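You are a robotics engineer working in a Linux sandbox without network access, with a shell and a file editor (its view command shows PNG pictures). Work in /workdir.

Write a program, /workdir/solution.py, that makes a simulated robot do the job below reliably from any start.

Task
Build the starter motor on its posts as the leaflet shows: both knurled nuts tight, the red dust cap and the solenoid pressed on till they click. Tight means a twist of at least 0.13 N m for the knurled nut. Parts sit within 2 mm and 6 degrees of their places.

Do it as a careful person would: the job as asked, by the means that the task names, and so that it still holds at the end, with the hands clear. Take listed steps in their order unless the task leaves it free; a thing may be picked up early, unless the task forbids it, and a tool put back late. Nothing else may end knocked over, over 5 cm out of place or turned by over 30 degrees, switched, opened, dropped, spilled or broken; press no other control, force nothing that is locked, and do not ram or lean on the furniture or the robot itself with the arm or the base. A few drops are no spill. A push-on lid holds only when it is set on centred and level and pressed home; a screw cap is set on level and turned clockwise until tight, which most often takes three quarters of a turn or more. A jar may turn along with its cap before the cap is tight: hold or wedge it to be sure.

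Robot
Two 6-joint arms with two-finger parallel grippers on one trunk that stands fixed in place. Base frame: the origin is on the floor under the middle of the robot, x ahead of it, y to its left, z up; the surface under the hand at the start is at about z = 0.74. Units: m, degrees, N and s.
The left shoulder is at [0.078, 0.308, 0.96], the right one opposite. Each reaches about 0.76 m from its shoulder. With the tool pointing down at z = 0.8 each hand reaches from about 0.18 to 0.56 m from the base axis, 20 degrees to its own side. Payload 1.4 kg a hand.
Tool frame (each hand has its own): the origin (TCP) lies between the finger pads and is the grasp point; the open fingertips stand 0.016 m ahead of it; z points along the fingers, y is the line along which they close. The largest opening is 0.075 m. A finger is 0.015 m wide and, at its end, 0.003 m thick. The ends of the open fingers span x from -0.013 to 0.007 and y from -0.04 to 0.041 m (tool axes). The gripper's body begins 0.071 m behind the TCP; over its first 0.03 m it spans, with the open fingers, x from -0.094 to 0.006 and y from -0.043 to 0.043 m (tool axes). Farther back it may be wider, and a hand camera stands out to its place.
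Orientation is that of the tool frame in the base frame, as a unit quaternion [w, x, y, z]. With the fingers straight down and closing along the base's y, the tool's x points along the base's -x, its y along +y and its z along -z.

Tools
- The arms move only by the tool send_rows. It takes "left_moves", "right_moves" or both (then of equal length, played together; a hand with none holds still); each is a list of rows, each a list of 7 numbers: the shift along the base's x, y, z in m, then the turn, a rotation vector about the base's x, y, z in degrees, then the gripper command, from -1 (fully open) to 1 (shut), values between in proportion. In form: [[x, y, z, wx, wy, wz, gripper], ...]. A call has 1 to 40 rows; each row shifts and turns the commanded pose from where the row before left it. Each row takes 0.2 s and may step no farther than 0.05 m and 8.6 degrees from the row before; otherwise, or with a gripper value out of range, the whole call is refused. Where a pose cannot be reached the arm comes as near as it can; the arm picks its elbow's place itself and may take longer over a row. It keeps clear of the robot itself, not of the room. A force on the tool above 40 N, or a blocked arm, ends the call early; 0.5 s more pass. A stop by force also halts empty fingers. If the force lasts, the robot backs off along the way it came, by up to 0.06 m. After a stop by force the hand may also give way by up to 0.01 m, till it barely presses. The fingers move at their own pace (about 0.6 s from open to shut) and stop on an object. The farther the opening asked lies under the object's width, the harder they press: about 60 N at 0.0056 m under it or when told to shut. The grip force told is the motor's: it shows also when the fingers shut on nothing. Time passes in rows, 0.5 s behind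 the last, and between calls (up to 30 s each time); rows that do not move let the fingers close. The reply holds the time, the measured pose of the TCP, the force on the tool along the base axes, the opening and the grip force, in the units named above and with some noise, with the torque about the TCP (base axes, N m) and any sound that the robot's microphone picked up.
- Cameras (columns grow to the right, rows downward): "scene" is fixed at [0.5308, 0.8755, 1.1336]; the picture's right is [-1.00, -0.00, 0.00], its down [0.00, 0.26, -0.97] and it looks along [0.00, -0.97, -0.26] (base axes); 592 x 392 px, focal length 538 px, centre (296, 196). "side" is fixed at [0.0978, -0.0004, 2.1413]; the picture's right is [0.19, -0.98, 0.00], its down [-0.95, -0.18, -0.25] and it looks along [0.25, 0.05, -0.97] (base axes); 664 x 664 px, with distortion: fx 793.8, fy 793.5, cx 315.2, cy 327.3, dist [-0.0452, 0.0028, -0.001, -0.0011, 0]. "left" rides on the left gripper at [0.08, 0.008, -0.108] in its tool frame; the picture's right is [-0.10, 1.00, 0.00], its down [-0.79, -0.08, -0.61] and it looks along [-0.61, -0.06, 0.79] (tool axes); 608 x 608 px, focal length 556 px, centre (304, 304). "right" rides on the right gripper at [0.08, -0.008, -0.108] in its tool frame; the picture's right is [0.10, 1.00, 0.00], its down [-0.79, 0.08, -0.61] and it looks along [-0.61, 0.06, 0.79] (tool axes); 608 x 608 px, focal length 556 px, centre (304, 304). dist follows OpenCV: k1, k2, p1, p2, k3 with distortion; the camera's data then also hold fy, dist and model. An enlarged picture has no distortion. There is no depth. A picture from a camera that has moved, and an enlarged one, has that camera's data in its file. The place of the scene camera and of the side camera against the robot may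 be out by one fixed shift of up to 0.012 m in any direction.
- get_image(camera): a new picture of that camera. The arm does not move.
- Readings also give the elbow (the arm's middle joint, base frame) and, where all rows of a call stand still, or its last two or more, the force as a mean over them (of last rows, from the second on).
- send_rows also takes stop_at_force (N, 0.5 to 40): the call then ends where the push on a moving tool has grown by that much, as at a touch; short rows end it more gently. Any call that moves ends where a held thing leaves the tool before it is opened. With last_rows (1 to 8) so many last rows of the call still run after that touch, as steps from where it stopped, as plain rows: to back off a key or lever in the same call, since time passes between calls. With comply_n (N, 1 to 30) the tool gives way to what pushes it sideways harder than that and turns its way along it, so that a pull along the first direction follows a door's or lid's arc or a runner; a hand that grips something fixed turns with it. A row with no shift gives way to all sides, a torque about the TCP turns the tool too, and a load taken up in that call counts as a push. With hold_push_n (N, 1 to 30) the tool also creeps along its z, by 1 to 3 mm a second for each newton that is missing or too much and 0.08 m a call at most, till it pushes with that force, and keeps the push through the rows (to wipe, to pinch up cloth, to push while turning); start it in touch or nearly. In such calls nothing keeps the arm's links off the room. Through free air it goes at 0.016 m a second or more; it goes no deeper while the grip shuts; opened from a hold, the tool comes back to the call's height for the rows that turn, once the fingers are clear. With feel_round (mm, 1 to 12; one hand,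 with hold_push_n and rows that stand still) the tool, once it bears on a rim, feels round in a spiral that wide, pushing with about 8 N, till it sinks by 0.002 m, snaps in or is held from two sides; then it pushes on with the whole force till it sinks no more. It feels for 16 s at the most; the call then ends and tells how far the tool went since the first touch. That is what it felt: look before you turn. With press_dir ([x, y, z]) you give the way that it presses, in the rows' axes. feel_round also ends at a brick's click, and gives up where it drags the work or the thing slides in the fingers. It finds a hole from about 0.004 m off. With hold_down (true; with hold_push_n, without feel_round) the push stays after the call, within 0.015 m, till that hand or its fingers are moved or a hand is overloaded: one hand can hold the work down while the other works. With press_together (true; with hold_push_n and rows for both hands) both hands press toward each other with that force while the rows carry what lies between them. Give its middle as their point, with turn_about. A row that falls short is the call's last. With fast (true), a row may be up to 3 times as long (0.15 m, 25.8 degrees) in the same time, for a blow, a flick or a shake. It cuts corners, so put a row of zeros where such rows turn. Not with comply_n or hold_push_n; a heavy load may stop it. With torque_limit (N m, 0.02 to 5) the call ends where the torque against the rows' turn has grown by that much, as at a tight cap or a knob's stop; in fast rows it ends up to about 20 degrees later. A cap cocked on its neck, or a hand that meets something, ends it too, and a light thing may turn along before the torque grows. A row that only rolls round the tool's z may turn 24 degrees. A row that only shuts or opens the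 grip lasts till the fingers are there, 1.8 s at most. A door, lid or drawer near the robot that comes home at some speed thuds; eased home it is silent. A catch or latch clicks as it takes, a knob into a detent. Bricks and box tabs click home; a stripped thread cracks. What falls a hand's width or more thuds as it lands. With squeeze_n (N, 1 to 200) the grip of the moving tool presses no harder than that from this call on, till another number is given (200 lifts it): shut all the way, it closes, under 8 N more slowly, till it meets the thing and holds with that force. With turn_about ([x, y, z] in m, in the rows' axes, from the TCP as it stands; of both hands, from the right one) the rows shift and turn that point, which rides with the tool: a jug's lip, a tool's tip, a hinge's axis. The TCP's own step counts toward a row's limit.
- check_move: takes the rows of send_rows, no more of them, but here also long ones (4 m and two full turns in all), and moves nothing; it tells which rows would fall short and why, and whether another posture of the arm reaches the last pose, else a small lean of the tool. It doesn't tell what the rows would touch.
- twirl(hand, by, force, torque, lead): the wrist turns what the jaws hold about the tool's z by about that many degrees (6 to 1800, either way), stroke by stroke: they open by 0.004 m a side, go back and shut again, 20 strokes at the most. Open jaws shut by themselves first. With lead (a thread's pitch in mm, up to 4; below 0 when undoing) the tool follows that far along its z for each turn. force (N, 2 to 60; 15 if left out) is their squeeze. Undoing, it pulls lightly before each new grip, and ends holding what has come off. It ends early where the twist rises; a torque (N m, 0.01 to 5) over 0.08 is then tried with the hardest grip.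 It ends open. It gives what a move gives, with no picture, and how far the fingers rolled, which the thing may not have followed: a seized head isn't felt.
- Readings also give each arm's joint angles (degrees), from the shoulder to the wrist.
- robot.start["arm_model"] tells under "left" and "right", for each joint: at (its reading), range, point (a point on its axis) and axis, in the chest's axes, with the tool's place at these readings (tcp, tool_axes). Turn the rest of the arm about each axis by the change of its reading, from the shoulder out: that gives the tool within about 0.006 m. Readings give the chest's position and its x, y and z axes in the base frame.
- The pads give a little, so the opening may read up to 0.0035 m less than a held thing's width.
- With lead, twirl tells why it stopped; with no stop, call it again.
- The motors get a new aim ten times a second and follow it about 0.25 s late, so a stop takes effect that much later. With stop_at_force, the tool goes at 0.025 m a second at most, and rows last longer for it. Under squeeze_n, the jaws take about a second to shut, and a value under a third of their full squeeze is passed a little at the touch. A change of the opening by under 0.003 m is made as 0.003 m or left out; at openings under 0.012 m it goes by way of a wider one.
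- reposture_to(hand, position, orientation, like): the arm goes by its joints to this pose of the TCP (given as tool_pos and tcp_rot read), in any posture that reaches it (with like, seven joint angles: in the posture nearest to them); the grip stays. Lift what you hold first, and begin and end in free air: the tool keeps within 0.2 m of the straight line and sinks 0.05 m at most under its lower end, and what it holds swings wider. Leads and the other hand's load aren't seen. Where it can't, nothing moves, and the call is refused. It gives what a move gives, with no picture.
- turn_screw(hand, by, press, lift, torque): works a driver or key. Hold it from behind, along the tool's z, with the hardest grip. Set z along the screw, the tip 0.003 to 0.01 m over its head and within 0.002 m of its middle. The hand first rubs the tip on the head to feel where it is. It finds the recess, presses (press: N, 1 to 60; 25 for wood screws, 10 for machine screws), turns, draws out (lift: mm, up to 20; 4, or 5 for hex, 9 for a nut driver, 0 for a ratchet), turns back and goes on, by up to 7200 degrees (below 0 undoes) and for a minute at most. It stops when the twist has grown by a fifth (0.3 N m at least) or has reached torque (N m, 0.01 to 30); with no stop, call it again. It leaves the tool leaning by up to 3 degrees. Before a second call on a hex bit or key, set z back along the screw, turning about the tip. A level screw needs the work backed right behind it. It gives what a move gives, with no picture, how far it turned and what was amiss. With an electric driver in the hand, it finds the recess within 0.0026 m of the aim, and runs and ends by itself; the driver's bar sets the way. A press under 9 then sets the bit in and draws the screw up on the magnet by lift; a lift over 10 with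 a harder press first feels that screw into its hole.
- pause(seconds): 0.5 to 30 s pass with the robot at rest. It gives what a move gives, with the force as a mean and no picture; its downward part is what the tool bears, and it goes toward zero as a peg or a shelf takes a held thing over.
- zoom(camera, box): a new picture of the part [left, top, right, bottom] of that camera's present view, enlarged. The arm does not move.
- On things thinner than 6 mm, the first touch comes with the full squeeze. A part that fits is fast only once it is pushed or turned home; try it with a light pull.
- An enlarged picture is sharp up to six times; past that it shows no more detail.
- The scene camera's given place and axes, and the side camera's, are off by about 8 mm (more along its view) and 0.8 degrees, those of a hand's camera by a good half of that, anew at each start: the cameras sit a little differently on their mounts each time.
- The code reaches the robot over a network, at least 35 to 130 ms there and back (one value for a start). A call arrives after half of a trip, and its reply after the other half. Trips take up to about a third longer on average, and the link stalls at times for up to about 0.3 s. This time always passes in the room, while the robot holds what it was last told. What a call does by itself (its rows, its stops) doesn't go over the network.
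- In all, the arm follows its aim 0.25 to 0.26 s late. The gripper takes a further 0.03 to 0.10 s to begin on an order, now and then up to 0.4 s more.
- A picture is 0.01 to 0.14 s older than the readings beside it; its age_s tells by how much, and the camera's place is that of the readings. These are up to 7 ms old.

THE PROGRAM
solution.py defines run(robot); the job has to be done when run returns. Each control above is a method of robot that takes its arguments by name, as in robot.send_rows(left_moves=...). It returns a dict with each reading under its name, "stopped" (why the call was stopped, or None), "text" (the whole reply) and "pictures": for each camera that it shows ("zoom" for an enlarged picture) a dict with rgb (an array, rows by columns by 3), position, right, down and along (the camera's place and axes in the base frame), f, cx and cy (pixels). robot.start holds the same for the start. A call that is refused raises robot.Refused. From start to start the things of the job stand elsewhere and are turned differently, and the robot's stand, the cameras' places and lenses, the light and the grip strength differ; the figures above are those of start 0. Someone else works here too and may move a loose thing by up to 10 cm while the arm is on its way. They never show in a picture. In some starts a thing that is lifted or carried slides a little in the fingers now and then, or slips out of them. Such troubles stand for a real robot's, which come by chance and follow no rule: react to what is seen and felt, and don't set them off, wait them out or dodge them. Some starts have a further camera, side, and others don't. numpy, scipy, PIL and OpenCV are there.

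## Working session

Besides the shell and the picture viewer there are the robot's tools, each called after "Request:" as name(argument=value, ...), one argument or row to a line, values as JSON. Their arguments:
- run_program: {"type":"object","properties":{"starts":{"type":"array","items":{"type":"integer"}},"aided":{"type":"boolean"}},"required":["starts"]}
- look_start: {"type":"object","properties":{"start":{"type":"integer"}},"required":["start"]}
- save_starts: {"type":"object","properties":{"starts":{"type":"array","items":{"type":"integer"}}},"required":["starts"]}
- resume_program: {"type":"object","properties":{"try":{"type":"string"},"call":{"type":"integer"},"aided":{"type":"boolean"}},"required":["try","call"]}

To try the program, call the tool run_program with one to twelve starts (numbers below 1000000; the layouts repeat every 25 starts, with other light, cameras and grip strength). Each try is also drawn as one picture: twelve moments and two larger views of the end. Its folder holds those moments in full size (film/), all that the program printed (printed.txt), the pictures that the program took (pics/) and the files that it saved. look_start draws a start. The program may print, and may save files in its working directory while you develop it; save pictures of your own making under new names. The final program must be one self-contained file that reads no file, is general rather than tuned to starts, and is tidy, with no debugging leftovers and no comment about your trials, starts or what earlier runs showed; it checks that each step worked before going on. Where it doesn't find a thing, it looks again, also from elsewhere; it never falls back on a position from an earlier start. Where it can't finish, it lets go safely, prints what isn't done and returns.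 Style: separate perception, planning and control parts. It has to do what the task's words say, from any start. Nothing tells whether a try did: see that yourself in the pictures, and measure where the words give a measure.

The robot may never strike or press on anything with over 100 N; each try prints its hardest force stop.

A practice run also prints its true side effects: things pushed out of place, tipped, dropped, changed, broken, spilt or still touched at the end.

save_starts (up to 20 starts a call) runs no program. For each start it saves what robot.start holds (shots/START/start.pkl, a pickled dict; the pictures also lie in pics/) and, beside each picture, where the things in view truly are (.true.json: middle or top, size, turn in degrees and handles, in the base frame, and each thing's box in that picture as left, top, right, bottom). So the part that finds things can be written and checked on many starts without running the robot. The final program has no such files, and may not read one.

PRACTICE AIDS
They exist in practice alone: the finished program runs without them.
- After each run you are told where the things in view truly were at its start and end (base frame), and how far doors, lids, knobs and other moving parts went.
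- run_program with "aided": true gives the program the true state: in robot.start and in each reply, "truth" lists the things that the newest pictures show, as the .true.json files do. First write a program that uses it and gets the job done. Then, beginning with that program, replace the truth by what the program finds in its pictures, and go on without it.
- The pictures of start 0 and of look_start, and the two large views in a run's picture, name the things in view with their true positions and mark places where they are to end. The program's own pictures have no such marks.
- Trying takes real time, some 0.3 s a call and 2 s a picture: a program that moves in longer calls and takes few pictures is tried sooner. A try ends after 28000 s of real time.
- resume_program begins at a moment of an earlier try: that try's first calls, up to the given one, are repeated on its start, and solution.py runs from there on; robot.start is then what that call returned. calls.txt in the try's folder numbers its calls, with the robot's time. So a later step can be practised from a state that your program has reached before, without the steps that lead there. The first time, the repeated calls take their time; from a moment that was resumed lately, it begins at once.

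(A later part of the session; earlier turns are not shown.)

```bash
cd /workdir && cat src/a_geometry.py src/b_kinematics.py src/c_solids.py src/d_parts.py
```

```text
import math

import cv2
import numpy as np
from scipy.spatial.transform import Rotation

MM = 1e-3
EX, EY, EZ = np.eye(3)


def unit(v):
    v = np.asarray(v, float)
    return v / max(np.linalg.norm(v), 1e-12)


def cross(a, b):
    return np.array([a[1] * b[2] - a[2] * b[1], a[2] * b[0] - a[0] * b[2], a[0] * b[1] - a[1] * b[0]])


def rot(vector):
    """Rotation matrix of a rotation vector in radians."""
    return cv2.Rodrigues(np.asarray(vector, float))[0]


def turn(axis, degrees):
    return rot(unit(axis) * math.radians(degrees))


def rotvec(R):
    return Rotation.from_matrix(R).as_rotvec()


def pose(R=None, p=(0, 0, 0)):
    T = np.eye(4)
    if R is not None:
        T[:3, :3] = R
    T[:3, 3] = p
    return T


def inv(T):
    return pose(T[:3, :3].T, -T[:3, :3].T @ T[:3, 3])


def apply(T, points):
    return np.asarray(points) @ T[:3, :3].T + T[:3, 3]


def shifted(T, by):
    return pose(T[:3, :3], T[:3, 3] + by)


def turned_about(T, R, point):
    return pose(R @ T[:3, :3], point + R @ (T[:3, 3] - point))


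def angle_between(a, b):
    return math.degrees(math.atan2(np.linalg.norm(cross(a, b)), np.dot(a, b)))


def aligning(a, b):
    """The smallest rotation that takes direction a to direction b."""
    axis = cross(a, b)
    if np.linalg.norm(axis) < 1e-9:
        axis = cross(a, EX if abs(unit(a)[0]) < 0.9 else EY)
    return turn(axis, angle_between(a, b))


def frame_from(z, x):
    z = unit(z)
    y = unit(cross(z, x))
    return np.column_stack([cross(y, z), y, z])


def gap(A, B):
    """Distance (m) and angle (degrees) between two poses."""
    return np.linalg.norm(A[:3, 3] - B[:3, 3]), math.degrees(np.linalg.norm(rotvec(A[:3, :3] @ B[:3, :3].T)))


def blend(A, B, s):
    R = rot(s * rotvec(B[:3, :3] @ A[:3, :3].T)) @ A[:3, :3]
    return pose(R, A[:3, 3] + s * (B[:3, 3] - A[:3, 3]))


def heading(degrees):
    return np.array([math.cos(math.radians(degrees)), math.sin(math.radians(degrees)), 0.0])


def yaw_of(v):
    return math.degrees(math.atan2(v[1], v[0]))


def wrap(degrees, period=360.0):
    return (degrees + period / 2) % period - period / 2
from a_geometry import *

HANDS = ("left", "right")
SIDE = {"left": 1.0, "right": -1.0}
SHOULDER = np.array([0.06, 0.3, 0.96])
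SHOULDER_OUT, UPPER_ARM, FOREARM, FOREARM_BEND, WRIST_LINK = 0.02, 0.264, 0.25224, 13.76, 0.074
WRIST_IN_TOOL = np.array([-0.044, 0.0, -0.1663])
JOINT_LOW = np.array([-148.0, -88.0, 2.0, -88.0, 2.0, -118.0])
JOINT_HIGH = np.array([173.0, 118.0, 175.0, 88.0, 178.0, 118.0])


def arm_chain(hand, q):
    """Tool pose, and a point on the axis and the axis of each of the six joints."""
    side = SIDE[hand]
    out = heading(-side * q[0])
    normal = cross(EZ, out)

    def leaning(degrees):
        return out * math.sin(math.radians(degrees)) + EZ * math.cos(math.radians(degrees))

    base = SHOULDER * [1, side, 1]
    shoulder = base + SHOULDER_OUT * out
    elbow = shoulder + UPPER_ARM * leaning(q[1])
    wrist = elbow + FOREARM * leaning(q[1] + q[2] - FOREARM_BEND)
    link = leaning(q[1] + q[2] + q[3])
    hinge = wrist + WRIST_LINK * link
    hinge_axis = side * cross(link, normal)
    R = turn(hinge_axis, q[4] - 90) @ np.column_stack([cross(normal, link), normal, link])
    roll_axis = -side * R[:, 2]
    R = turn(roll_axis, q[5]) @ R
    points = np.array([base, shoulder, elbow, wrist, hinge, hinge])
    axes = np.array([-side * EZ, normal, normal, normal, hinge_axis, roll_axis])
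    return pose(R, hinge - R @ WRIST_IN_TOOL), points, axes


def solve_joints(hand, poses):
    """Joint angles for tool poses (n, 4, 4), and by how many degrees each stays inside the joints' ranges."""
    poses = np.asarray(poses).reshape(-1, 4, 4)
    side = SIDE[hand]
    x, z = poses[:, :3, 0], poses[:, :3, 2]
    hinge = poses[:, :3, 3] + poses[:, :3, :3] @ WRIST_IN_TOOL - SHOULDER * [1, side, 1]
    yaw = np.arctan2(hinge[:, 1], hinge[:, 0])
    c, s, zero = np.cos(yaw), np.sin(yaw), np.zeros(len(yaw))
    out, normal = np.stack([c, s, zero], 1), np.stack([-s, c, zero], 1)
    pitch = np.arctan2((z * out).sum(1), z[:, 2]) % (2 * np.pi)
    swing = np.arcsin(np.clip((z * normal).sum(1), -1, 1))
    x0 = out * np.cos(pitch)[:, None] - EZ * np.sin(pitch)[:, None]
    roll = np.arctan2((np.cross(x0, x) * z).sum(1), (x0 * x).sum(1))
    r = np.hypot(hinge[:, 0], hinge[:, 1]) - SHOULDER_OUT - WRIST_LINK * np.sin(pitch)
    h = hinge[:, 2] - WRIST_LINK * np.cos(pitch)
    reach = np.hypot(r, h)
    bend = np.arccos(np.clip((reach ** 2 - UPPER_ARM ** 2 - FOREARM ** 2) / (2 * UPPER_ARM * FOREARM), -1, 1))
    lift = np.arctan2(r, h) - np.arctan2(FOREARM * np.sin(bend), UPPER_ARM + FOREARM * np.cos(bend))
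    q = np.degrees(np.stack([-side * yaw, lift, bend, pitch - lift - bend, side * swing, -side * roll], 1))
    q += [0, 0, FOREARM_BEND, -FOREARM_BEND, 90, 0]
    margin = np.minimum(q - JOINT_LOW, JOINT_HIGH - q).min(1)
    return q, np.minimum(margin, (UPPER_ARM + FOREARM - reach) / MM)
from a_geometry import *
from scipy.spatial import ConvexHull

SKIN = 0.06 * MM


class Tube:
    """A cylinder along z, in mm. Bevels: outer bottom, outer top, inner bottom, inner top.

    notch is the (heading, half angle) of a sector that shows no edges; rough is how uneven the wall is."""

    def __init__(self, r, z0, z1, paint, bore=0.0, bevels=(), at=(0.0, 0.0), rough=0.0, notch=(0, 0), outline=True):
        self.r, self.z0, self.z1, self.bore = r * MM, z0 * MM, z1 * MM, bore * MM
        self.bevels = [b * MM for b in (tuple(bevels) + (0.0,) * 4)[:4]]
        self.at, self.paint, self.rough, self.outline = np.array(at) * MM, paint, rough * MM, outline
        self.notch = notch

    def profile(self):
        low, high, low_in, high_in = self.bevels
        r, bore, z0, z1 = self.r, self.bore, self.z0, self.z1
        corners = np.array([(bore + low_in, z0), (r - low, z0), (r, z0 + low), (r, z1 - high), (r - high, z1),
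                            (bore + high_in, z1), (bore, z1 - high_in), (bore, z0 + low_in)])
        return corners[np.linalg.norm(corners - np.roll(corners, 1, 0), axis=1) > 1e-9]

    def edges(self):
        corners = self.profile()
        for before, (r, z), after in zip(np.roll(corners, 1, 0), corners, np.roll(corners, -1, 0)):
            if r > 0:
                count = int(np.clip(4 * math.sqrt(r / MM), 7, 22)) * 4
                a = (np.arange(count) + 0.5) * 2 * np.pi / count
                a = a[np.abs(wrap(np.degrees(a) - self.notch[0])) >= self.notch[1]]
                out = np.stack([np.cos(a), np.sin(a), 0 * a], 1)
                faces = [out * d[1] - EZ * d[0] for d in (unit((r, z) - before), unit(after - (r, z)))]
                rough = self.rough if r > (self.r + self.bore) / 2 else 0.0
                yield out * r + [*self.at, z], np.cross(EZ, out), *faces, rough

    def cores(self):
        low, high, low_in, high_in = self.bevels
        hole = self.bore + SKIN if self.bore else 0.0
        ends, inner = max(low, high), max(low_in, high_in)
        yield (*self.at, self.r - SKIN, hole, self.z0 + max(low, low_in) + SKIN, self.z1 - max(high, high_in) - SKIN)
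        if ends or inner:
            yield (*self.at, self.r - ends - SKIN, hole + inner, self.z0 + SKIN, self.z1 - SKIN)

    def surface(self):
        corners = self.profile()
        for a, b in zip(corners, np.roll(corners, -1, 0)):
            for r, z in np.linspace(a, b, int(np.linalg.norm(b - a) / (4 * MM)) + 1, endpoint=False):
                if r > 0 and np.linalg.norm(b - a) > 1.5 * MM:
                    t = np.linspace(0, 2 * np.pi, int(r / (0.65 * MM)) + 4, endpoint=False)
                    yield np.stack([r * np.cos(t), r * np.sin(t), z + 0 * t], 1) + [*self.at, 0]


class Block:
    """A convex solid between two matching outlines, in mm."""

    def __init__(self, bottom, top, paint, outline=True):
        self.bottom, self.top = np.array(bottom, float) * MM, np.array(top, float) * MM
        self.paint, self.outline = paint, outline
        self.planes = np.unique(ConvexHull(np.vstack([self.bottom, self.top])).equations.round(7), axis=0)

    def lines(self):
        yield from zip(self.bottom, np.roll(self.bottom, -1, 0))
        yield from zip(self.top, np.roll(self.top, -1, 0))
        yield from zip(self.bottom, self.top)

    def edges(self):
        for a, b in self.lines():
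            length = np.linalg.norm(b - a)
            count = int(np.clip(length / (1.6 * MM), 1, 10 + length / (8 * MM)))
            points = a + np.outer((np.arange(count) + 0.5) / count, b - a)
            faces = self.planes[np.argsort(-(self.planes[:, :3] @ (a + b) / 2 + self.planes[:, 3]))[:2], :3]
            yield points, *(np.tile(v, (count, 1)) for v in (unit(b - a), *faces)), 0.0

    def surface(self):
        for a, b in self.lines():
            yield np.linspace(a, b, int(np.linalg.norm(b - a) / (5 * MM)) + 2)


def prism(outline, z0, z1, paint, **options):
    return Block([(x, y, z0) for x, y in outline], [(x, y, z1) for x, y in outline], paint, **options)


def box(x0, x1, y0, y1, z0, z1, paint, yaw=0.0, **options):
    corners = np.array([(x0, y0), (x1, y0), (x1, y1), (x0, y1)]) @ turn(EZ, yaw)[:2, :2].T
    return prism(corners, z0, z1, paint, **options)


class Shape:
    """A rigid body made of tubes and blocks: its edges as a camera sees them, ray hits and distances."""

    def __init__(self, solids):
        self.solids = solids
        tubes = [s for s in solids if isinstance(s, Tube)]
        blocks = [s for s in solids if isinstance(s, Block)]
        self.walls = [s for s in tubes if s.outline]
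        self.cores = np.array([c for s in tubes for c in s.cores()]).reshape(-1, 6)
        most = max([len(s.planes) for s in blocks], default=1)
        self.planes = np.array([np.resize(s.planes, (most, 4)) for s in blocks]).reshape(-1, most, 4)
        self.paints = [s.paint for s in tubes for _ in s.cores()] + [s.paint for s in blocks]
        self.skin = np.vstack([p for s in solids for p in s.surface()])
        self.middle = (self.skin.min(0) + self.skin.max(0)) / 2
        self.radius = np.linalg.norm(self.skin - self.middle, axis=1).max() + MM
        self._edges = None

    def edges(self):
        """Rows of point, tangent, the normals of the two faces, and roughness."""
        if self._edges is None:
            rows = np.vstack([np.c_[p, t, m, n, np.full(len(p), rough)]
                              for s in self.solids if s.outline for p, t, m, n, rough in s.edges()])
            free = [self.distance(rows[:, :3] + 0.25 * MM * rows[:, a:a + 3]
                                  - 0.1 * MM * rows[:, b:b + 3]) > SKIN for a, b in ((6, 9), (9, 6))]
            beyond = [self.distance(rows[:, :3] + 0.4 * MM * rows[:, a:a + 3]
                                    - 0.2 * MM * rows[:, b:b + 3]) < 0 for a, b in ((6, 9), (9, 6))]
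            flush = [self.distance(rows[:, :3] + 0.4 * MM * rows[:, a:a + 3]
                                   + 0.2 * MM * rows[:, b:b + 3]) > 0.1 * MM for a, b in ((6, 9), (9, 6))]
            seam = (beyond[0] & flush[0]) | (beyond[1] & flush[1])
            self._edges = rows[(free[0] | free[1]) & ~seam]
        return self._edges

    def limbs(self, eye):
        for s in self.walls:
            offset = eye[:2] - s.at
            far = math.hypot(*offset)
            if far > s.r * 1.05:
                z0, z1 = s.z0 + s.bevels[0], s.z1 - s.bevels[1]
                count = int(np.clip((z1 - z0) / (1.5 * MM), 1, 10 + (z1 - z0) / (6 * MM)))
                rows = np.zeros((2, count, 5))
                for k, side in enumerate((-1, 1)):
                    a = math.atan2(offset[1], offset[0]) + side * math.acos(s.r / far)
                    rows[k, :, :2] = s.at + s.r * np.array([math.cos(a), math.sin(a)])
                rows[:, :, 2] = z0 + (np.arange(count) + 0.5) / count * (z1 - z0)
                rows[:, :, 3] = s.rough / 2
                yield rows.reshape(-1, 5)

    def outline(self, eye, most=600):
        """Edge points that are in view from eye: points, tangents, roughness, and whether each is a contour."""
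        rows = self.edges()
        ray = eye - rows[:, :3]
        facing = [(ray * rows[:, k:k + 3]).sum(1) > 0 for k in (6, 9)]
        keep = facing[0] | facing[1]
        limbs = np.vstack([np.zeros((0, 5)), *self.limbs(eye)])
        points = np.vstack([rows[keep, :3], limbs[:, :3]])
        tangents = np.vstack([rows[keep, 3:6], np.tile(EZ, (len(limbs), 1))])
        rough = np.r_[rows[keep, 12], limbs[:, 3]]
        contour = np.r_[(facing[0] ^ facing[1])[keep], np.ones(len(limbs), bool)]
        pick = np.arange(len(points))
        if len(pick) > 2 * most:
            pick = np.linspace(0, len(pick) - 1, 2 * most).astype(int)
        pick = pick[np.isinf(self.cast(eye, points[pick])[0])]
        return points[pick], tangents[pick], rough[pick], contour[pick]

    def cast(self, eye, points):
        """Where (0 to 1, or inf) the rays from eye to the points first enter the shape, and which solid they hit."""
        ray = points - eye
        ray = np.where(np.abs(ray) < 1e-9, 1e-9, ray)
        entries = []
        if len(self.cores):
            cx, cy, r, bore, z0, z1 = self.cores.T
            ox, oy = eye[0] - cx, eye[1] - cy
            a = (ray[:, 0] ** 2 + ray[:, 1] ** 2)[:, None]
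            mid = -(ray[:, :1] * ox + ray[:, 1:2] * oy) / a
            miss = ox * ox + oy * oy - a * mid * mid
            outer, inner = (np.sqrt(np.maximum(v * v - miss, 0) / a) for v in (r, bore))
            ta, tb = (z0 - eye[2]) / ray[:, 2:], (z1 - eye[2]) / ray[:, 2:]
            enter = np.maximum(np.maximum(np.minimum(ta, tb), mid - outer), 0)
            leave = np.minimum(np.minimum(np.maximum(ta, tb), mid + outer), 1)
            enter = np.where(np.abs(enter - mid) < inner, mid + inner, enter)
            entries.append(np.where(enter < leave, enter, np.inf))
        if len(self.planes):
            rate = np.einsum("nk,bpk->nbp", ray, self.planes[..., :3]) + 1e-15
            t = -(self.planes[..., :3] @ eye + self.planes[..., 3] + SKIN) / rate
            enter = np.maximum(np.where(rate < 0, t, 0).max(2), 0)
            leave = np.minimum(np.where(rate > 0, t, 1).min(2), 1)
            entries.append(np.where(enter < leave, enter, np.inf))
        entries = np.hstack(entries)
        return entries.min(1), entries.argmin(1)

    def distance(self, points):
        """Signed distance of the points from the surface, never too large."""
        nearest = np.full(len(points), np.inf)
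        if len(self.cores):
            cx, cy, r, bore, z0, z1 = self.cores.T
            rho = np.hypot(points[:, :1] - cx, points[:, 1:2] - cy)
            across = np.maximum(rho - r, np.where(bore > 0, bore - rho, -1))
            along = np.maximum(z0 - points[:, 2:], points[:, 2:] - z1)
            outside = np.hypot(np.maximum(across, 0), np.maximum(along, 0))
            nearest = (outside + np.minimum(np.maximum(across, along), 0)).min(1) - SKIN
        if len(self.planes):
            heights = points @ self.planes[..., :3].reshape(-1, 3).T + self.planes[..., 3].ravel()
            nearest = np.minimum(nearest, heights.reshape(len(points), *self.planes.shape[:2]).max(2).min(1))
        return nearest


def hidden(eye, points, bodies):
    """Which points lie behind any of the bodies, each a (shape, pose)."""
    mask = np.zeros(len(points), bool)
    ray = points - eye
    length = np.linalg.norm(ray, axis=1)
    for shape, T in bodies:
        middle = apply(T, shape.middle) - eye
        along = np.clip(ray @ middle / length ** 2, 0, 1)
        near = ~mask & (np.linalg.norm(ray * along[:, None] - middle, axis=1) < shape.radius)
        if near.any():
            back = inv(T)
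            mask[near] = np.isfinite(shape.cast(apply(back, eye), apply(back, points[near]))[0])
    return mask
from c_solids import *

BOARD_THICKNESS = 12 * MM
STUD, SEAT = 38.0, -58.0
FINGER_SECTIONS = [(16, 5.4, -5.45, 2.7), (5.5, 5.6, -14.9, 4.35), (-14.5, 7.4, -28.9, 6.55), (-36, 7.4, -51.4, 15.6),
                   (-51.5, 7.4, -77.4, 22), (-66, 7.4, -96, 25)]


def finger_shape(side):
    """A finger in the tool frame, its pad at y = 0. Each section gives z, front x, back x and thickness."""
    outlines = [[(front, 0, z), (front, side * thick, z), (back, side * thick, z), (back, 0, z)]
                for z, front, back, thick in FINGER_SECTIONS]
    return Shape([Block(a, b, "black") for a, b in zip(outlines, outlines[1:])])


FINGERS = {side: finger_shape(side) for side in (-1, 1)}
GRIPPER_BODY = Shape([box(-96, 7, -47, 47, -89, -65, "black"), box(-93, -73, -16, 16, -112, -89, "black"),
                      Tube(29, -195, -89, "black", at=(-44, 0)), box(-20, 76, -12, 12, -131, -119, "black"),
                      box(72, 103, -22, 22, -138, -106, "black")])


def gripper_bodies(tool, width):
    return [(FINGERS[side], tool @ pose(p=EY * side * width / 2)) for side in (-1, 1)] + [(GRIPPER_BODY, tool)]


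def housing_shape():
    """The housing on its posts. Its frame is the bench frame: z up from the board along the motor's axis."""
    slot, seat_slot, seat = (-90, 27), (90, 45), (0, SEAT)
    solids = [Tube(32, 53, 63, "steel", 26.25, (0.4, 0.5, 0, 1.2), notch=slot),
              Tube(32, 43, 53, "steel", 19.75, (0.5, 0.4), notch=slot),
              Tube(26.25, 43, 54, "steel", 18.55, (0, 0, 0, 1.2), notch=slot),
              Tube(22.4, 7.6, 43, "steel", 18.55, (1,)), Tube(18.55, 7.6, 11, "steel", 5.5),
              Tube(23, 54, 63, "steel", 11.35, (0.4, 0.4, 0, 1.2), at=seat, notch=seat_slot),
              Tube(23, 43, 54, "steel", 5.6, (0.5, 0.4), at=seat, notch=seat_slot),
              Tube(9.9, 0, 43, "black", at=(0, -64))]
    for k in (-1, 1):
        post = (k * 53, 0)
        solids += [Tube(2.9, 54, 170, "steel", bevels=(0, 1), at=(k * STUD, 0)), Tube(9.9, 0, 43, "black", at=post),
                   Tube(10.95, 43, 54, "steel", 5.4, (0.4, 0.4), at=post),
                   Tube(5, 43, 56, "steel", bevels=(0, 1), at=post),
                   box(k * 30, k * 46, -9.05, 9.05, 43, 54, "steel"), box(k * 6.6, k * 15.5, -41, -28, 43, 62.7, "steel")]
    return Shape(solids)


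HOUSING = housing_shape()
```

```bash
cd /workdir && cat src/e_fitting.py dev/simple.py scratch/cal1.py scratch/cal2.py
```

```text
from d_parts import *

EDGE_BIAS = 0.08 * MM


class View:
    """A picture with its camera's pose (x right, y down, z ahead)."""

    def __init__(self, rgb, f, centre, camera):
        self.rgb, self.f, self.centre, self.camera = rgb, f, np.array(centre, float), camera
        self.size = np.array(rgb.shape[1::-1])
        self.doubt, self.doubt_point = np.zeros((6, 6)), np.zeros(3)
        self._levels = {}

    @property
    def eye(self):
        return self.camera[:3, 3]

    def project(self, points):
        local = (np.asarray(points) - self.eye) @ self.camera[:3, :3]
        return local[..., :2] / np.maximum(local[..., 2:], 1e-3) * self.f + self.centre

    def rays(self, pixels):
        flat = (np.asarray(pixels, float) - self.centre) / self.f
        return np.concatenate([flat, np.ones_like(flat[..., :1])], -1) @ self.camera[:3, :3].T

    def on_level(self, pixels, z):
        rays = self.rays(pixels)
        return self.eye + rays * ((z - self.eye[2]) / np.minimum(rays[..., 2:], -1e-3))

    def pixel_size(self, point):
        return max((point - self.eye) @ self.camera[:3, 2], 0.02) / self.f

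    def shows(self, pixels, border=3):
        return ((pixels > border) & (pixels < self.size - border)).all(-1)

    def gradients(self, level):
        """Colour gradients of the picture shrunk by 2**level, in units of its noise floor."""
        if level not in self._levels:
            image = np.log(self.rgb.astype(np.float32) + 30)
            if level:
                image = cv2.resize(image, None, fx=0.5 ** level, fy=0.5 ** level, interpolation=cv2.INTER_AREA)
            image = cv2.GaussianBlur(image, (0, 0), 0.7 if level else 0.9)
            gx, gy = cv2.Scharr(image, -1, 1, 0) / 32, cv2.Scharr(image, -1, 0, 1) / 32
            floor = max(3.0 * np.median(np.sqrt((gx[::3, ::3] ** 2 + gy[::3, ::3] ** 2).sum(2))), 0.016)
            self._levels[level] = np.dstack([gx, gy]) / min(floor, 0.04)
        return self._levels[level]

    def find_edges(self, pixels, normals, spread):
        """Offsets (pixels) along the normals to the likeliest edges near by, and how distinct those are (0 to 1)."""
        level = int(np.clip(math.log2(max(np.median(spread), 1) / 1.6), 0, 3))
        scale = 2 ** level
        reach = int(min(3 * np.max(spread) / scale + 2, 24))
        steps = np.arange(-reach, reach + 1, dtype=np.float32)
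        spots = ((pixels / scale - 0.5)[:, None] + normals[:, None] * steps[:, None]).astype(np.float32)
        g = cv2.remap(self.gradients(level), spots[..., 0], spots[..., 1], cv2.INTER_LINEAR)
        nx, ny = (normals[:, None, k:k + 1].astype(np.float32) for k in (0, 1))
        across = ((g[..., :3] * nx + g[..., 3:] * ny) ** 2).sum(2)
        aligned = across / ((g ** 2).sum(2) + 1e-6)
        g = np.sqrt(across)
        before, here, after = g[:, :-2], g[:, 1:-1], g[:, 2:]
        offsets = (steps[1:-1] + 0.5 * (after - before) / np.maximum(2 * here - before - after, 1e-6)) * scale
        distinct = (across / (across + 1) * aligned ** 3)[:, 1:-1] * ((here >= before) & (here > after))
        merit = distinct * np.sqrt(here) / (1 + (offsets / spread[:, None]) ** 2 / 2) ** 2
        rows, best = np.arange(len(pixels)), merit.argmax(1)
        found = distinct[rows, best]
        return np.where(found > 0, offsets[rows, best], 0.0), found


def seen_edges(shape, T, view, occluders=(), most=600):
    """The edge points of a shape at pose T that a view shows, in the shape's frame."""
    edges = shape.outline(apply(inv(T), view.eye), most)
    points = apply(T, edges[0])
    keep = view.shows(view.project(points)) & ((points - view.eye) @ view.camera[:3, 2] > 0.03)
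    keep[keep] = ~hidden(view.eye, points[keep], occluders)
    return [e[keep] for e in edges]


def project_edges(view, T, points, tangents):
    """World points, their pixels, the edges' normals in the picture, and pixels moved along those per metre."""
    world = apply(T, points)
    R = view.camera[:3, :3]
    local, along = (world - view.eye) @ R, tangents @ T[:3, :3].T @ R
    flat = local[:, :2] / local[:, 2:]
    direction = along[:, :2] - flat * along[:, 2:]
    normals = direction[:, ::-1] * [1, -1] / (np.linalg.norm(direction, axis=1, keepdims=True) + 1e-9)
    rates = np.c_[normals, -(normals * flat).sum(1)] * (view.f / local[:, 2:]) @ R.T
    return world, flat * view.f + view.centre, normals, rates


def stiffness(shift, tilt, R=None):
    """Information matrix of a pose from its spreads (mm, degrees; one or three values) along the axes R."""
    spreads = np.r_[np.broadcast_to(shift, 3) * MM, np.radians(np.broadcast_to(tilt, 3))]
    axes = np.kron(np.eye(2), np.eye(3) if R is None else R)
    return axes @ np.diag(spreads ** -2.0) @ axes.T


def carried(offset):
    """Turns a small motion (shift, turn) about one point into the same motion about the point offset from it."""
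    M = np.eye(6)
    M[:3, 3:] = np.cross(offset, np.eye(3))
    return M


def nudged(T, motion, point):
    return shifted(turned_about(T, rot(motion[3:]), point), motion[:3])


def motion_between(A, B, point):
    """The small motion about a point that takes pose A to pose B."""
    M = B @ inv(A)
    return np.r_[apply(M, point) - point, rotvec(M[:3, :3])]


class Fit:
    """A fitted pose, the share of its edges that each view bears out, and its information about a point."""

    def __init__(self, T, scores, counts, information, point, seen_at):
        self.T, self.scores, self.counts = T, np.array(scores), np.array(counts)
        self.information, self.point, self.seen_at = information, point, seen_at
        self.count = self.counts.sum()
        self.score = self.scores @ self.counts / max(self.count, 1)

    def covariance(self, point):
        M = carried(point - self.point)
        return M @ np.linalg.inv(self.information) @ M.T


def view_doubt(view, shape, point):
    """Covariance of where a view puts a shape that no number of edges makes smaller."""
    ray = point - view.eye
    M = carried(point - view.doubt_point)
    doubt = M @ view.doubt @ M.T + np.diag([EDGE_BIAS ** 2] * 3 + [(EDGE_BIAS / shape.radius) ** 2] * 3)
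    doubt[:3, :3] += np.outer(ray, ray) * (1.5 * EDGE_BIAS / shape.radius) ** 2
    return doubt


def match_edges(view, T, edges, spread):
    """For each edge point: the picture's nearest edge, how distinct that is, the search width and a weight."""
    points, tangents, rough, contour = edges
    world, pixels, normals, _ = project_edges(view, T, points, tangents)
    size = view.pixel_size(world.mean(0))
    width = np.hypot(max(spread / size, 1.0), rough / size)
    offsets, distinct = view.find_edges(pixels, normals, width)
    return pixels + normals * offsets[:, None], distinct, width, np.where(contour, 1.0, 0.6)


def fit_pose(shape, start, views, prior, occluders=(), slack=2.0, pivot=None, expected=None, most=600, finest=0.12):
    """Pulls a shape's edges onto the edges of the views. slack (mm) is how far off the start may be.

    prior is the information matrix about the pose expected (the start if left out), for shifts of the pivot
    (in the shape's frame) and turns about it. Each view may see the shape a little off, as its doubt allows."""
    pivot = shape.middle if pivot is None else pivot
    expected = start if expected is None else expected
    T, information, offsets = start, prior, np.zeros((len(views), 6))
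    scores, counts = np.zeros(len(views)), np.zeros(len(views))
    finest = max(finest * MM, min(view.pixel_size(apply(T, pivot)) for view in views))
    stages = max(int(math.log(finest / (slack * MM)) / math.log(0.62) + 0.6), 0)
    spreads = [slack * MM * 0.62 ** k for k in range(stages)] + [finest] * 2
    doubts = [view_doubt(view, shape, apply(T, pivot)) for view in views]
    for stage, spread in enumerate(spreads):
        seen_at = [nudged(T, offset, apply(T, pivot)) for offset in offsets]
        if stage % 3 == 0 or stage == len(spreads) - 1:
            edges = [seen_edges(shape, at, view, occluders, most) for view, at in zip(views, seen_at)]
        matches = {k: match_edges(view, seen_at[k], edges[k], spread)
                   for k, view in enumerate(views) if len(edges[k][0]) > 3}
        for _ in range(2):
            centre = apply(T, pivot)
            information, pull = prior.copy(), -prior @ motion_between(expected, T, apply(expected, pivot))
            terms, scores[:], counts[:] = {}, 0, 0
            for k, (targets, distinct, width, weight) in matches.items():
                world, pixels, normals, rates = project_edges(views[k], nudged(T, offsets[k], centre), *edges[k][:2])
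                residual = ((targets - pixels) * normals).sum(1)
                J = np.c_[rates, np.cross(world - centre, rates)]
                w = distinct * weight / (1 + (residual / width) ** 2) ** 1.5 / (2 * width) ** 2
                H = (J.T * w) @ J
                K = np.linalg.inv(np.eye(6) + H @ doubts[k])
                terms[k] = K @ H, K @ (J.T @ (w * residual) + H @ offsets[k])
                information, pull = information + terms[k][0], pull + terms[k][1]
                borne = np.minimum(distinct * 1.5, 1) / (1 + (residual / width / 1.5) ** 4)
                scores[k], counts[k] = borne @ weight / weight.sum(), len(weight)
            step = np.linalg.solve(information, pull)
            T = nudged(T, step, centre)
            for k, (H, b) in terms.items():
                offsets[k] = doubts[k] @ (b - H @ step)
    centre = apply(T, pivot)
    return Fit(T, scores, counts, information, centre, [nudged(T, offset, centre) for offset in offsets])


def orientation_maps(view, level):
    """For each of eight edge directions, how well each pixel of the shrunk picture shows an edge that way."""
    key = ("orientation", level)
    if key not in view._levels:
        g = view.gradients(level)
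        total = (g ** 2).sum(2)
        maps = []
        for a in np.arange(8) * np.pi / 8:
            across = ((g[..., :3] * math.cos(a) + g[..., 3:] * math.sin(a)) ** 2).sum(2)
            maps.append(across / (across + 3) * (across / (total + 1e-6)) ** 4)
        maps = np.array(maps, np.float32)
        clutter = cv2.blur(maps.mean(0), (9, 9))
        view._levels[key] = np.pad(maps - clutter, ((0, 0), (128, 128), (128, 128)))
    return view._levels[key]


def slide_search(shape, T, view, reach, occluders=(), grain=0.7, most=150, edges=None):
    """Slides a shape across the picture by up to reach (mm); gives the best match's merit and shift in pixels."""
    size = view.pixel_size(apply(T, shape.middle))
    level = int(np.clip(round(math.log2(grain * MM / size)), 0, 3))
    scale = 2 ** level
    points, tangents, _, contour = edges or seen_edges(shape, T, view, occluders, most)
    if len(points) < 8:
        return 0.0, np.zeros(2)
    _, pixels, normals, _ = project_edges(view, T, points, tangents)
    maps = orientation_maps(view, level)
    w = int(np.clip(reach * MM / size / scale, 1, 120))
    bins = np.round(np.arctan2(normals[:, 1], normals[:, 0]) * 8 / np.pi).astype(int) % 8
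    spots = np.clip(pixels / scale, 0, view.size / scale - 1).astype(int) + 128
    total = np.zeros((2 * w + 1, 2 * w + 1), np.float32)
    for k, (u, v), outer in zip(bins.tolist(), spots.tolist(), contour.tolist()):
        patch = maps[k, v - w:v + w + 1, u - w:u + w + 1]
        total += patch if outer else 0.6 * patch
    v, u = np.unravel_index(total.argmax(), total.shape)
    return total[v, u] / np.where(contour, 1.0, 0.6).sum(), np.array([u - w, v - w], float) * scale


def slid(T, view, shift, point, level=False):
    """The pose moved so that point goes by shift pixels: at the same depth, or with level at the same height."""
    pixel = view.project(point) + shift
    if level:
        return shifted(T, view.on_level(pixel, point[2]) - point)
    return shifted(T, view.eye + view.rays(pixel) * ((point - view.eye) @ view.camera[:3, 2]) - point)
"""Bare helpers for exploration runs."""
import sys, pickle, time, os
sys.path.insert(0,'/workdir/src')
from b_kinematics import *
def read_pose(r,h):
    w,x,y,z=r[h+'_tcp_rot']; return pose(Rotation.from_quat([x,y,z,w]).as_matrix(),r[h+'_tool_pos'])
class Simple:
    def __init__(s,robot):
        s.robot=robot; s.r=robot.start; s.cmd={h:read_pose(s.r,h) for h in HANDS}; s.grip={h:-1 for h in HANDS}; s.n=0
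    def go(s,h,T,grip=None,step=0.04,**kw):
        if grip is not None: s.grip[h]=grip
        d,a=gap(s.cmd[h],T); n=max(1,int(math.ceil(max(d/step,a/8))))
        row=list((T[:3,3]-s.cmd[h][:3,3])/n)+list(np.degrees(rotvec(T[:3,:3]@s.cmd[h][:3,:3].T))/n)+[s.grip[h]]
        row=[float(v) for v in row]
        while n>0:
            s.r=s.robot.send_rows(**{h+'_moves':[row]*min(n,40)},**kw); n-=40
        s.cmd[h]=T
        if s.r['stopped']: print('STOP',s.r['stopped'])
        return s.r
    def shot(s,cam,tag,box=None):
        r=s.robot.zoom(camera=cam,box=[float(b) for b in box]) if box is not None else s.robot.get_image(camera=cam)
        p=list(r['pictures'].values())[0]; p['tool']={h:read_pose(s.r,h) for h in HANDS}; p['cam']=cam; p['truth']=r.get('truth')
        os.makedirs('ph',exist_ok=True); cv2.imwrite(f'ph/{tag}.png',p['rgb'][:,:,::-1]); pickle.dump({k:v for k,v in p.items() if k!='rgb'},open(f'ph/{tag}.pkl','wb'))
        return p
def project(p,X):
    d=np.asarray(X)-p['position']; return np.array([p['cx']+p['f']*(d@p['right'])/(d@p['along']),p['cy']+p['f']*(d@p['down'])/(d@p['along'])])
def tool_R(az,tilt,roll=0):
    """fingers point toward heading az, leaning tilt from straight down"""
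    z=heading(az)*math.sin(math.radians(tilt))-EZ*math.cos(math.radians(tilt)); y=heading(az+90)
    return np.column_stack([cross(y,z),y,z])@turn(EZ,roll)
CAM_AT={h:np.array([0.08,0.008*SIDE[h],-0.108]) for h in HANDS}
def cam_in_tool(start,h):
    p=start['pictures'][h]; return inv(read_pose(start,h))@pose(np.column_stack([p['right'],p['down'],p['along']]),p['position'])
def gojoint(s,h,T,grip=None,**kw):
    if grip is not None: s.grip[h]=grip
    q0=solve_joints(h,s.cmd[h])[0][0]; q1=solve_joints(h,T)[0][0]; n=1
    while True:
        P=[arm_chain(h,q0+(q1-q0)*k/n)[0] for k in range(n+1)]; P[0]=s.cmd[h]
        if all(gap(a,b)[0]<0.045 and gap(a,b)[1]<8.3 for a,b in zip(P,P[1:])): break
        n+=1
    low=min(p[2,3] for p in P)
    rows=[[float(v) for v in list(b[:3,3]-a[:3,3])+list(np.degrees(rotvec(b[:3,:3]@a[:3,:3].T)))+[s.grip[h]]] for a,b in zip(P,P[1:])]
    while rows:
        s.r=s.robot.send_rows(**{h+'_moves':rows[:40]},**kw); rows=rows[40:]
    s.cmd[h]=T
    if s.r['stopped']: print('STOP',s.r['stopped']); s.cmd[h]=read_pose(s.r,h)
    return s.r
def look_options(h,C,c,dists,zmin=0.985):
    out=[]
    for el in (20,30,40,50,60,70,80,89):
        for az in range(-120,121,15):
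            d=heading(az)*math.cos(math.radians(el))-EZ*math.sin(math.radians(el))
            local=C[:3,:3]@unit([0,-0.27,1]); A=aligning(local,d)
            for roll in range(0,360,15):
                R=turn(d,roll)@A
                for dist in dists: out.append((d,pose(R,c-d*dist-R@C[:3,3]),dist))
    Ts=np.array([o[1] for o in out]); q,m=solve_joints(h,Ts); cam=Ts[:,:3,3]+Ts[:,:3,:3]@np.array([0.087,0,-0.122])
    ok=(m>8)&(Ts[:,2,3]>zmin)&(cam[:,2]>zmin)&(Ts[:,0,3]<0.58)&(Ts[:,0,3]>0.22)&(Ts[:,1,3]*SIDE[h]>-0.1)&(abs(q[:,4]-90)<45)&(abs(q[:,5])<70)&(Ts[:,2,2]<-0.3)
    return [o for o,k in zip(out,ok) if k]
import sys; sys.path.insert(0,'/workdir/scratch')
from fr0 import *; from simple import cam_in_tool
for s in (2,3):
    H,log=pickle.load(open(f'runs/010_start{s}/log.pkl','rb')); st=pickle.load(open(f'shots/{s}/start.pkl','rb')); D=[]; t=time.time()
    for i,e in enumerate(log):
        if 'shot' not in e: continue
        h=e['hand']; v=load(f'runs/010_start{s}/ph/'+e['shot']); X=cam_in_tool(st,h); tool=v.camera@inv(X); occ=gripper_bodies(tool,0.075); C=[]
        for a in (-6,-3,0,3,6):
            for sc in (.93,1,1.07):
                c=apply(H,HOUSING.middle); T=shifted(turned_about(H,turn(c-v.eye,a),c),(c-v.eye)*(sc-1)); m,sf=slide_search(HOUSING,T,v,70,grain=1.5,most=200); c=apply(T,HOUSING.middle)
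                C.append((m,turned_about(T,aligning(c-v.eye,v.rays(v.project(c)+sf)),v.eye)))
        C.sort(key=lambda a:-a[0]); f=max((fit_pose(HOUSING,T,[v],stiffness(30,6),occ,slack=5) for m,T in C[:3]),key=lambda f:f.score)
        f=fit_pose(HOUSING,f.T,[v],stiffness(30,6),occ,slack=1,most=1200)
        q=solve_joints(h,tool)[0][0]; qb=best_q(e)[0]
        k=i-1 if e['kind']=='still' else i
        D.append(dict(h=h,q=q,X=X,Ch=inv(f.T)@v.camera,score=f.score,n=f.count,name=e['shot'],dq=qb-best_q(log[k-1])[0],dread=q-qb,lag=e['aim']-qb,cov=f.covariance(f.point)))
    print(s,time.time()-t,np.round([d['score'] for d in D],2),np.std([d['dread'] for d in D],0),np.sqrt(np.diag(D[0]['cov']))*1e3)
    pickle.dump((H,D),open(f'scratch/cal_{s}.pkl','wb'))
import sys; sys.path.insert(0,'/workdir/scratch')
from fr0 import *
from scipy.optimize import least_squares
for s in (2,3):
  H0,D=pickle.load(open(f'scratch/cal_{s}.pkl','rb')); D=[d for d in D if d['score']>0.55]
  for d in D: d['tq']=torques(d['h'],d['q'])
  for use in ('','g','gs','gsb','gsbe','gsbel'):
    n=36
    def res(x,show=False):
        H=pose(turn(EZ,x[2]),[x[0],x[1],0.752]); out=[]; E=[]
        for d in D:
            p=x[3:3+n] if d['h']=='left' else x[3+n:]
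            q=d['q']+p[:6]
            if 'g' in use: q=q+p[12:18]*d['tq']
            if 's' in use: q=q+p[18:24]*np.tanh(d['tq']/0.03)
            if 'b' in use: q=q+p[24:30]*np.tanh(d['dq']/0.3)
            if 'e' in use: q=q+p[30:36]*(d['q']-[40,10,90,60,90,0])/57
            C=arm_chain(d['h'],q)[0]@d['X']@pose(rot(np.radians(p[9:12])),p[6:9]*MM); M=H@d['Ch']
            e=motion_between(M,C,apply(H,[0,0,.06])); e=np.r_[e[:3]/MM,np.degrees(e[3:])]; E.append(e)
            out.append(e/[.5,.5,.5,.15,.15,.15])
        for p in (x[3:3+n],x[3+n:]): out.append(p/np.r_[[3]*6,[4]*3,[.4]*3,[.3,.3,.3,1,1,1],[.5]*6,[.3]*6,[.5]*6])
        if show: return np.array(E)
        return np.concatenate(out)
    if 'l' in use: continue
    x=np.zeros(3+2*n); x[:2]=H0[:2,3]
    r=least_squares(res,x,x_scale=np.r_[.001,.001,np.ones(1+2*n)],max_nfev=8); print(s,use,res(r.x,True).std(0),r.x[:3])
    if use=='gsbe':
        for p in (r.x[3:3+n],r.x[3+n:]): print(p.reshape(6,6))
```

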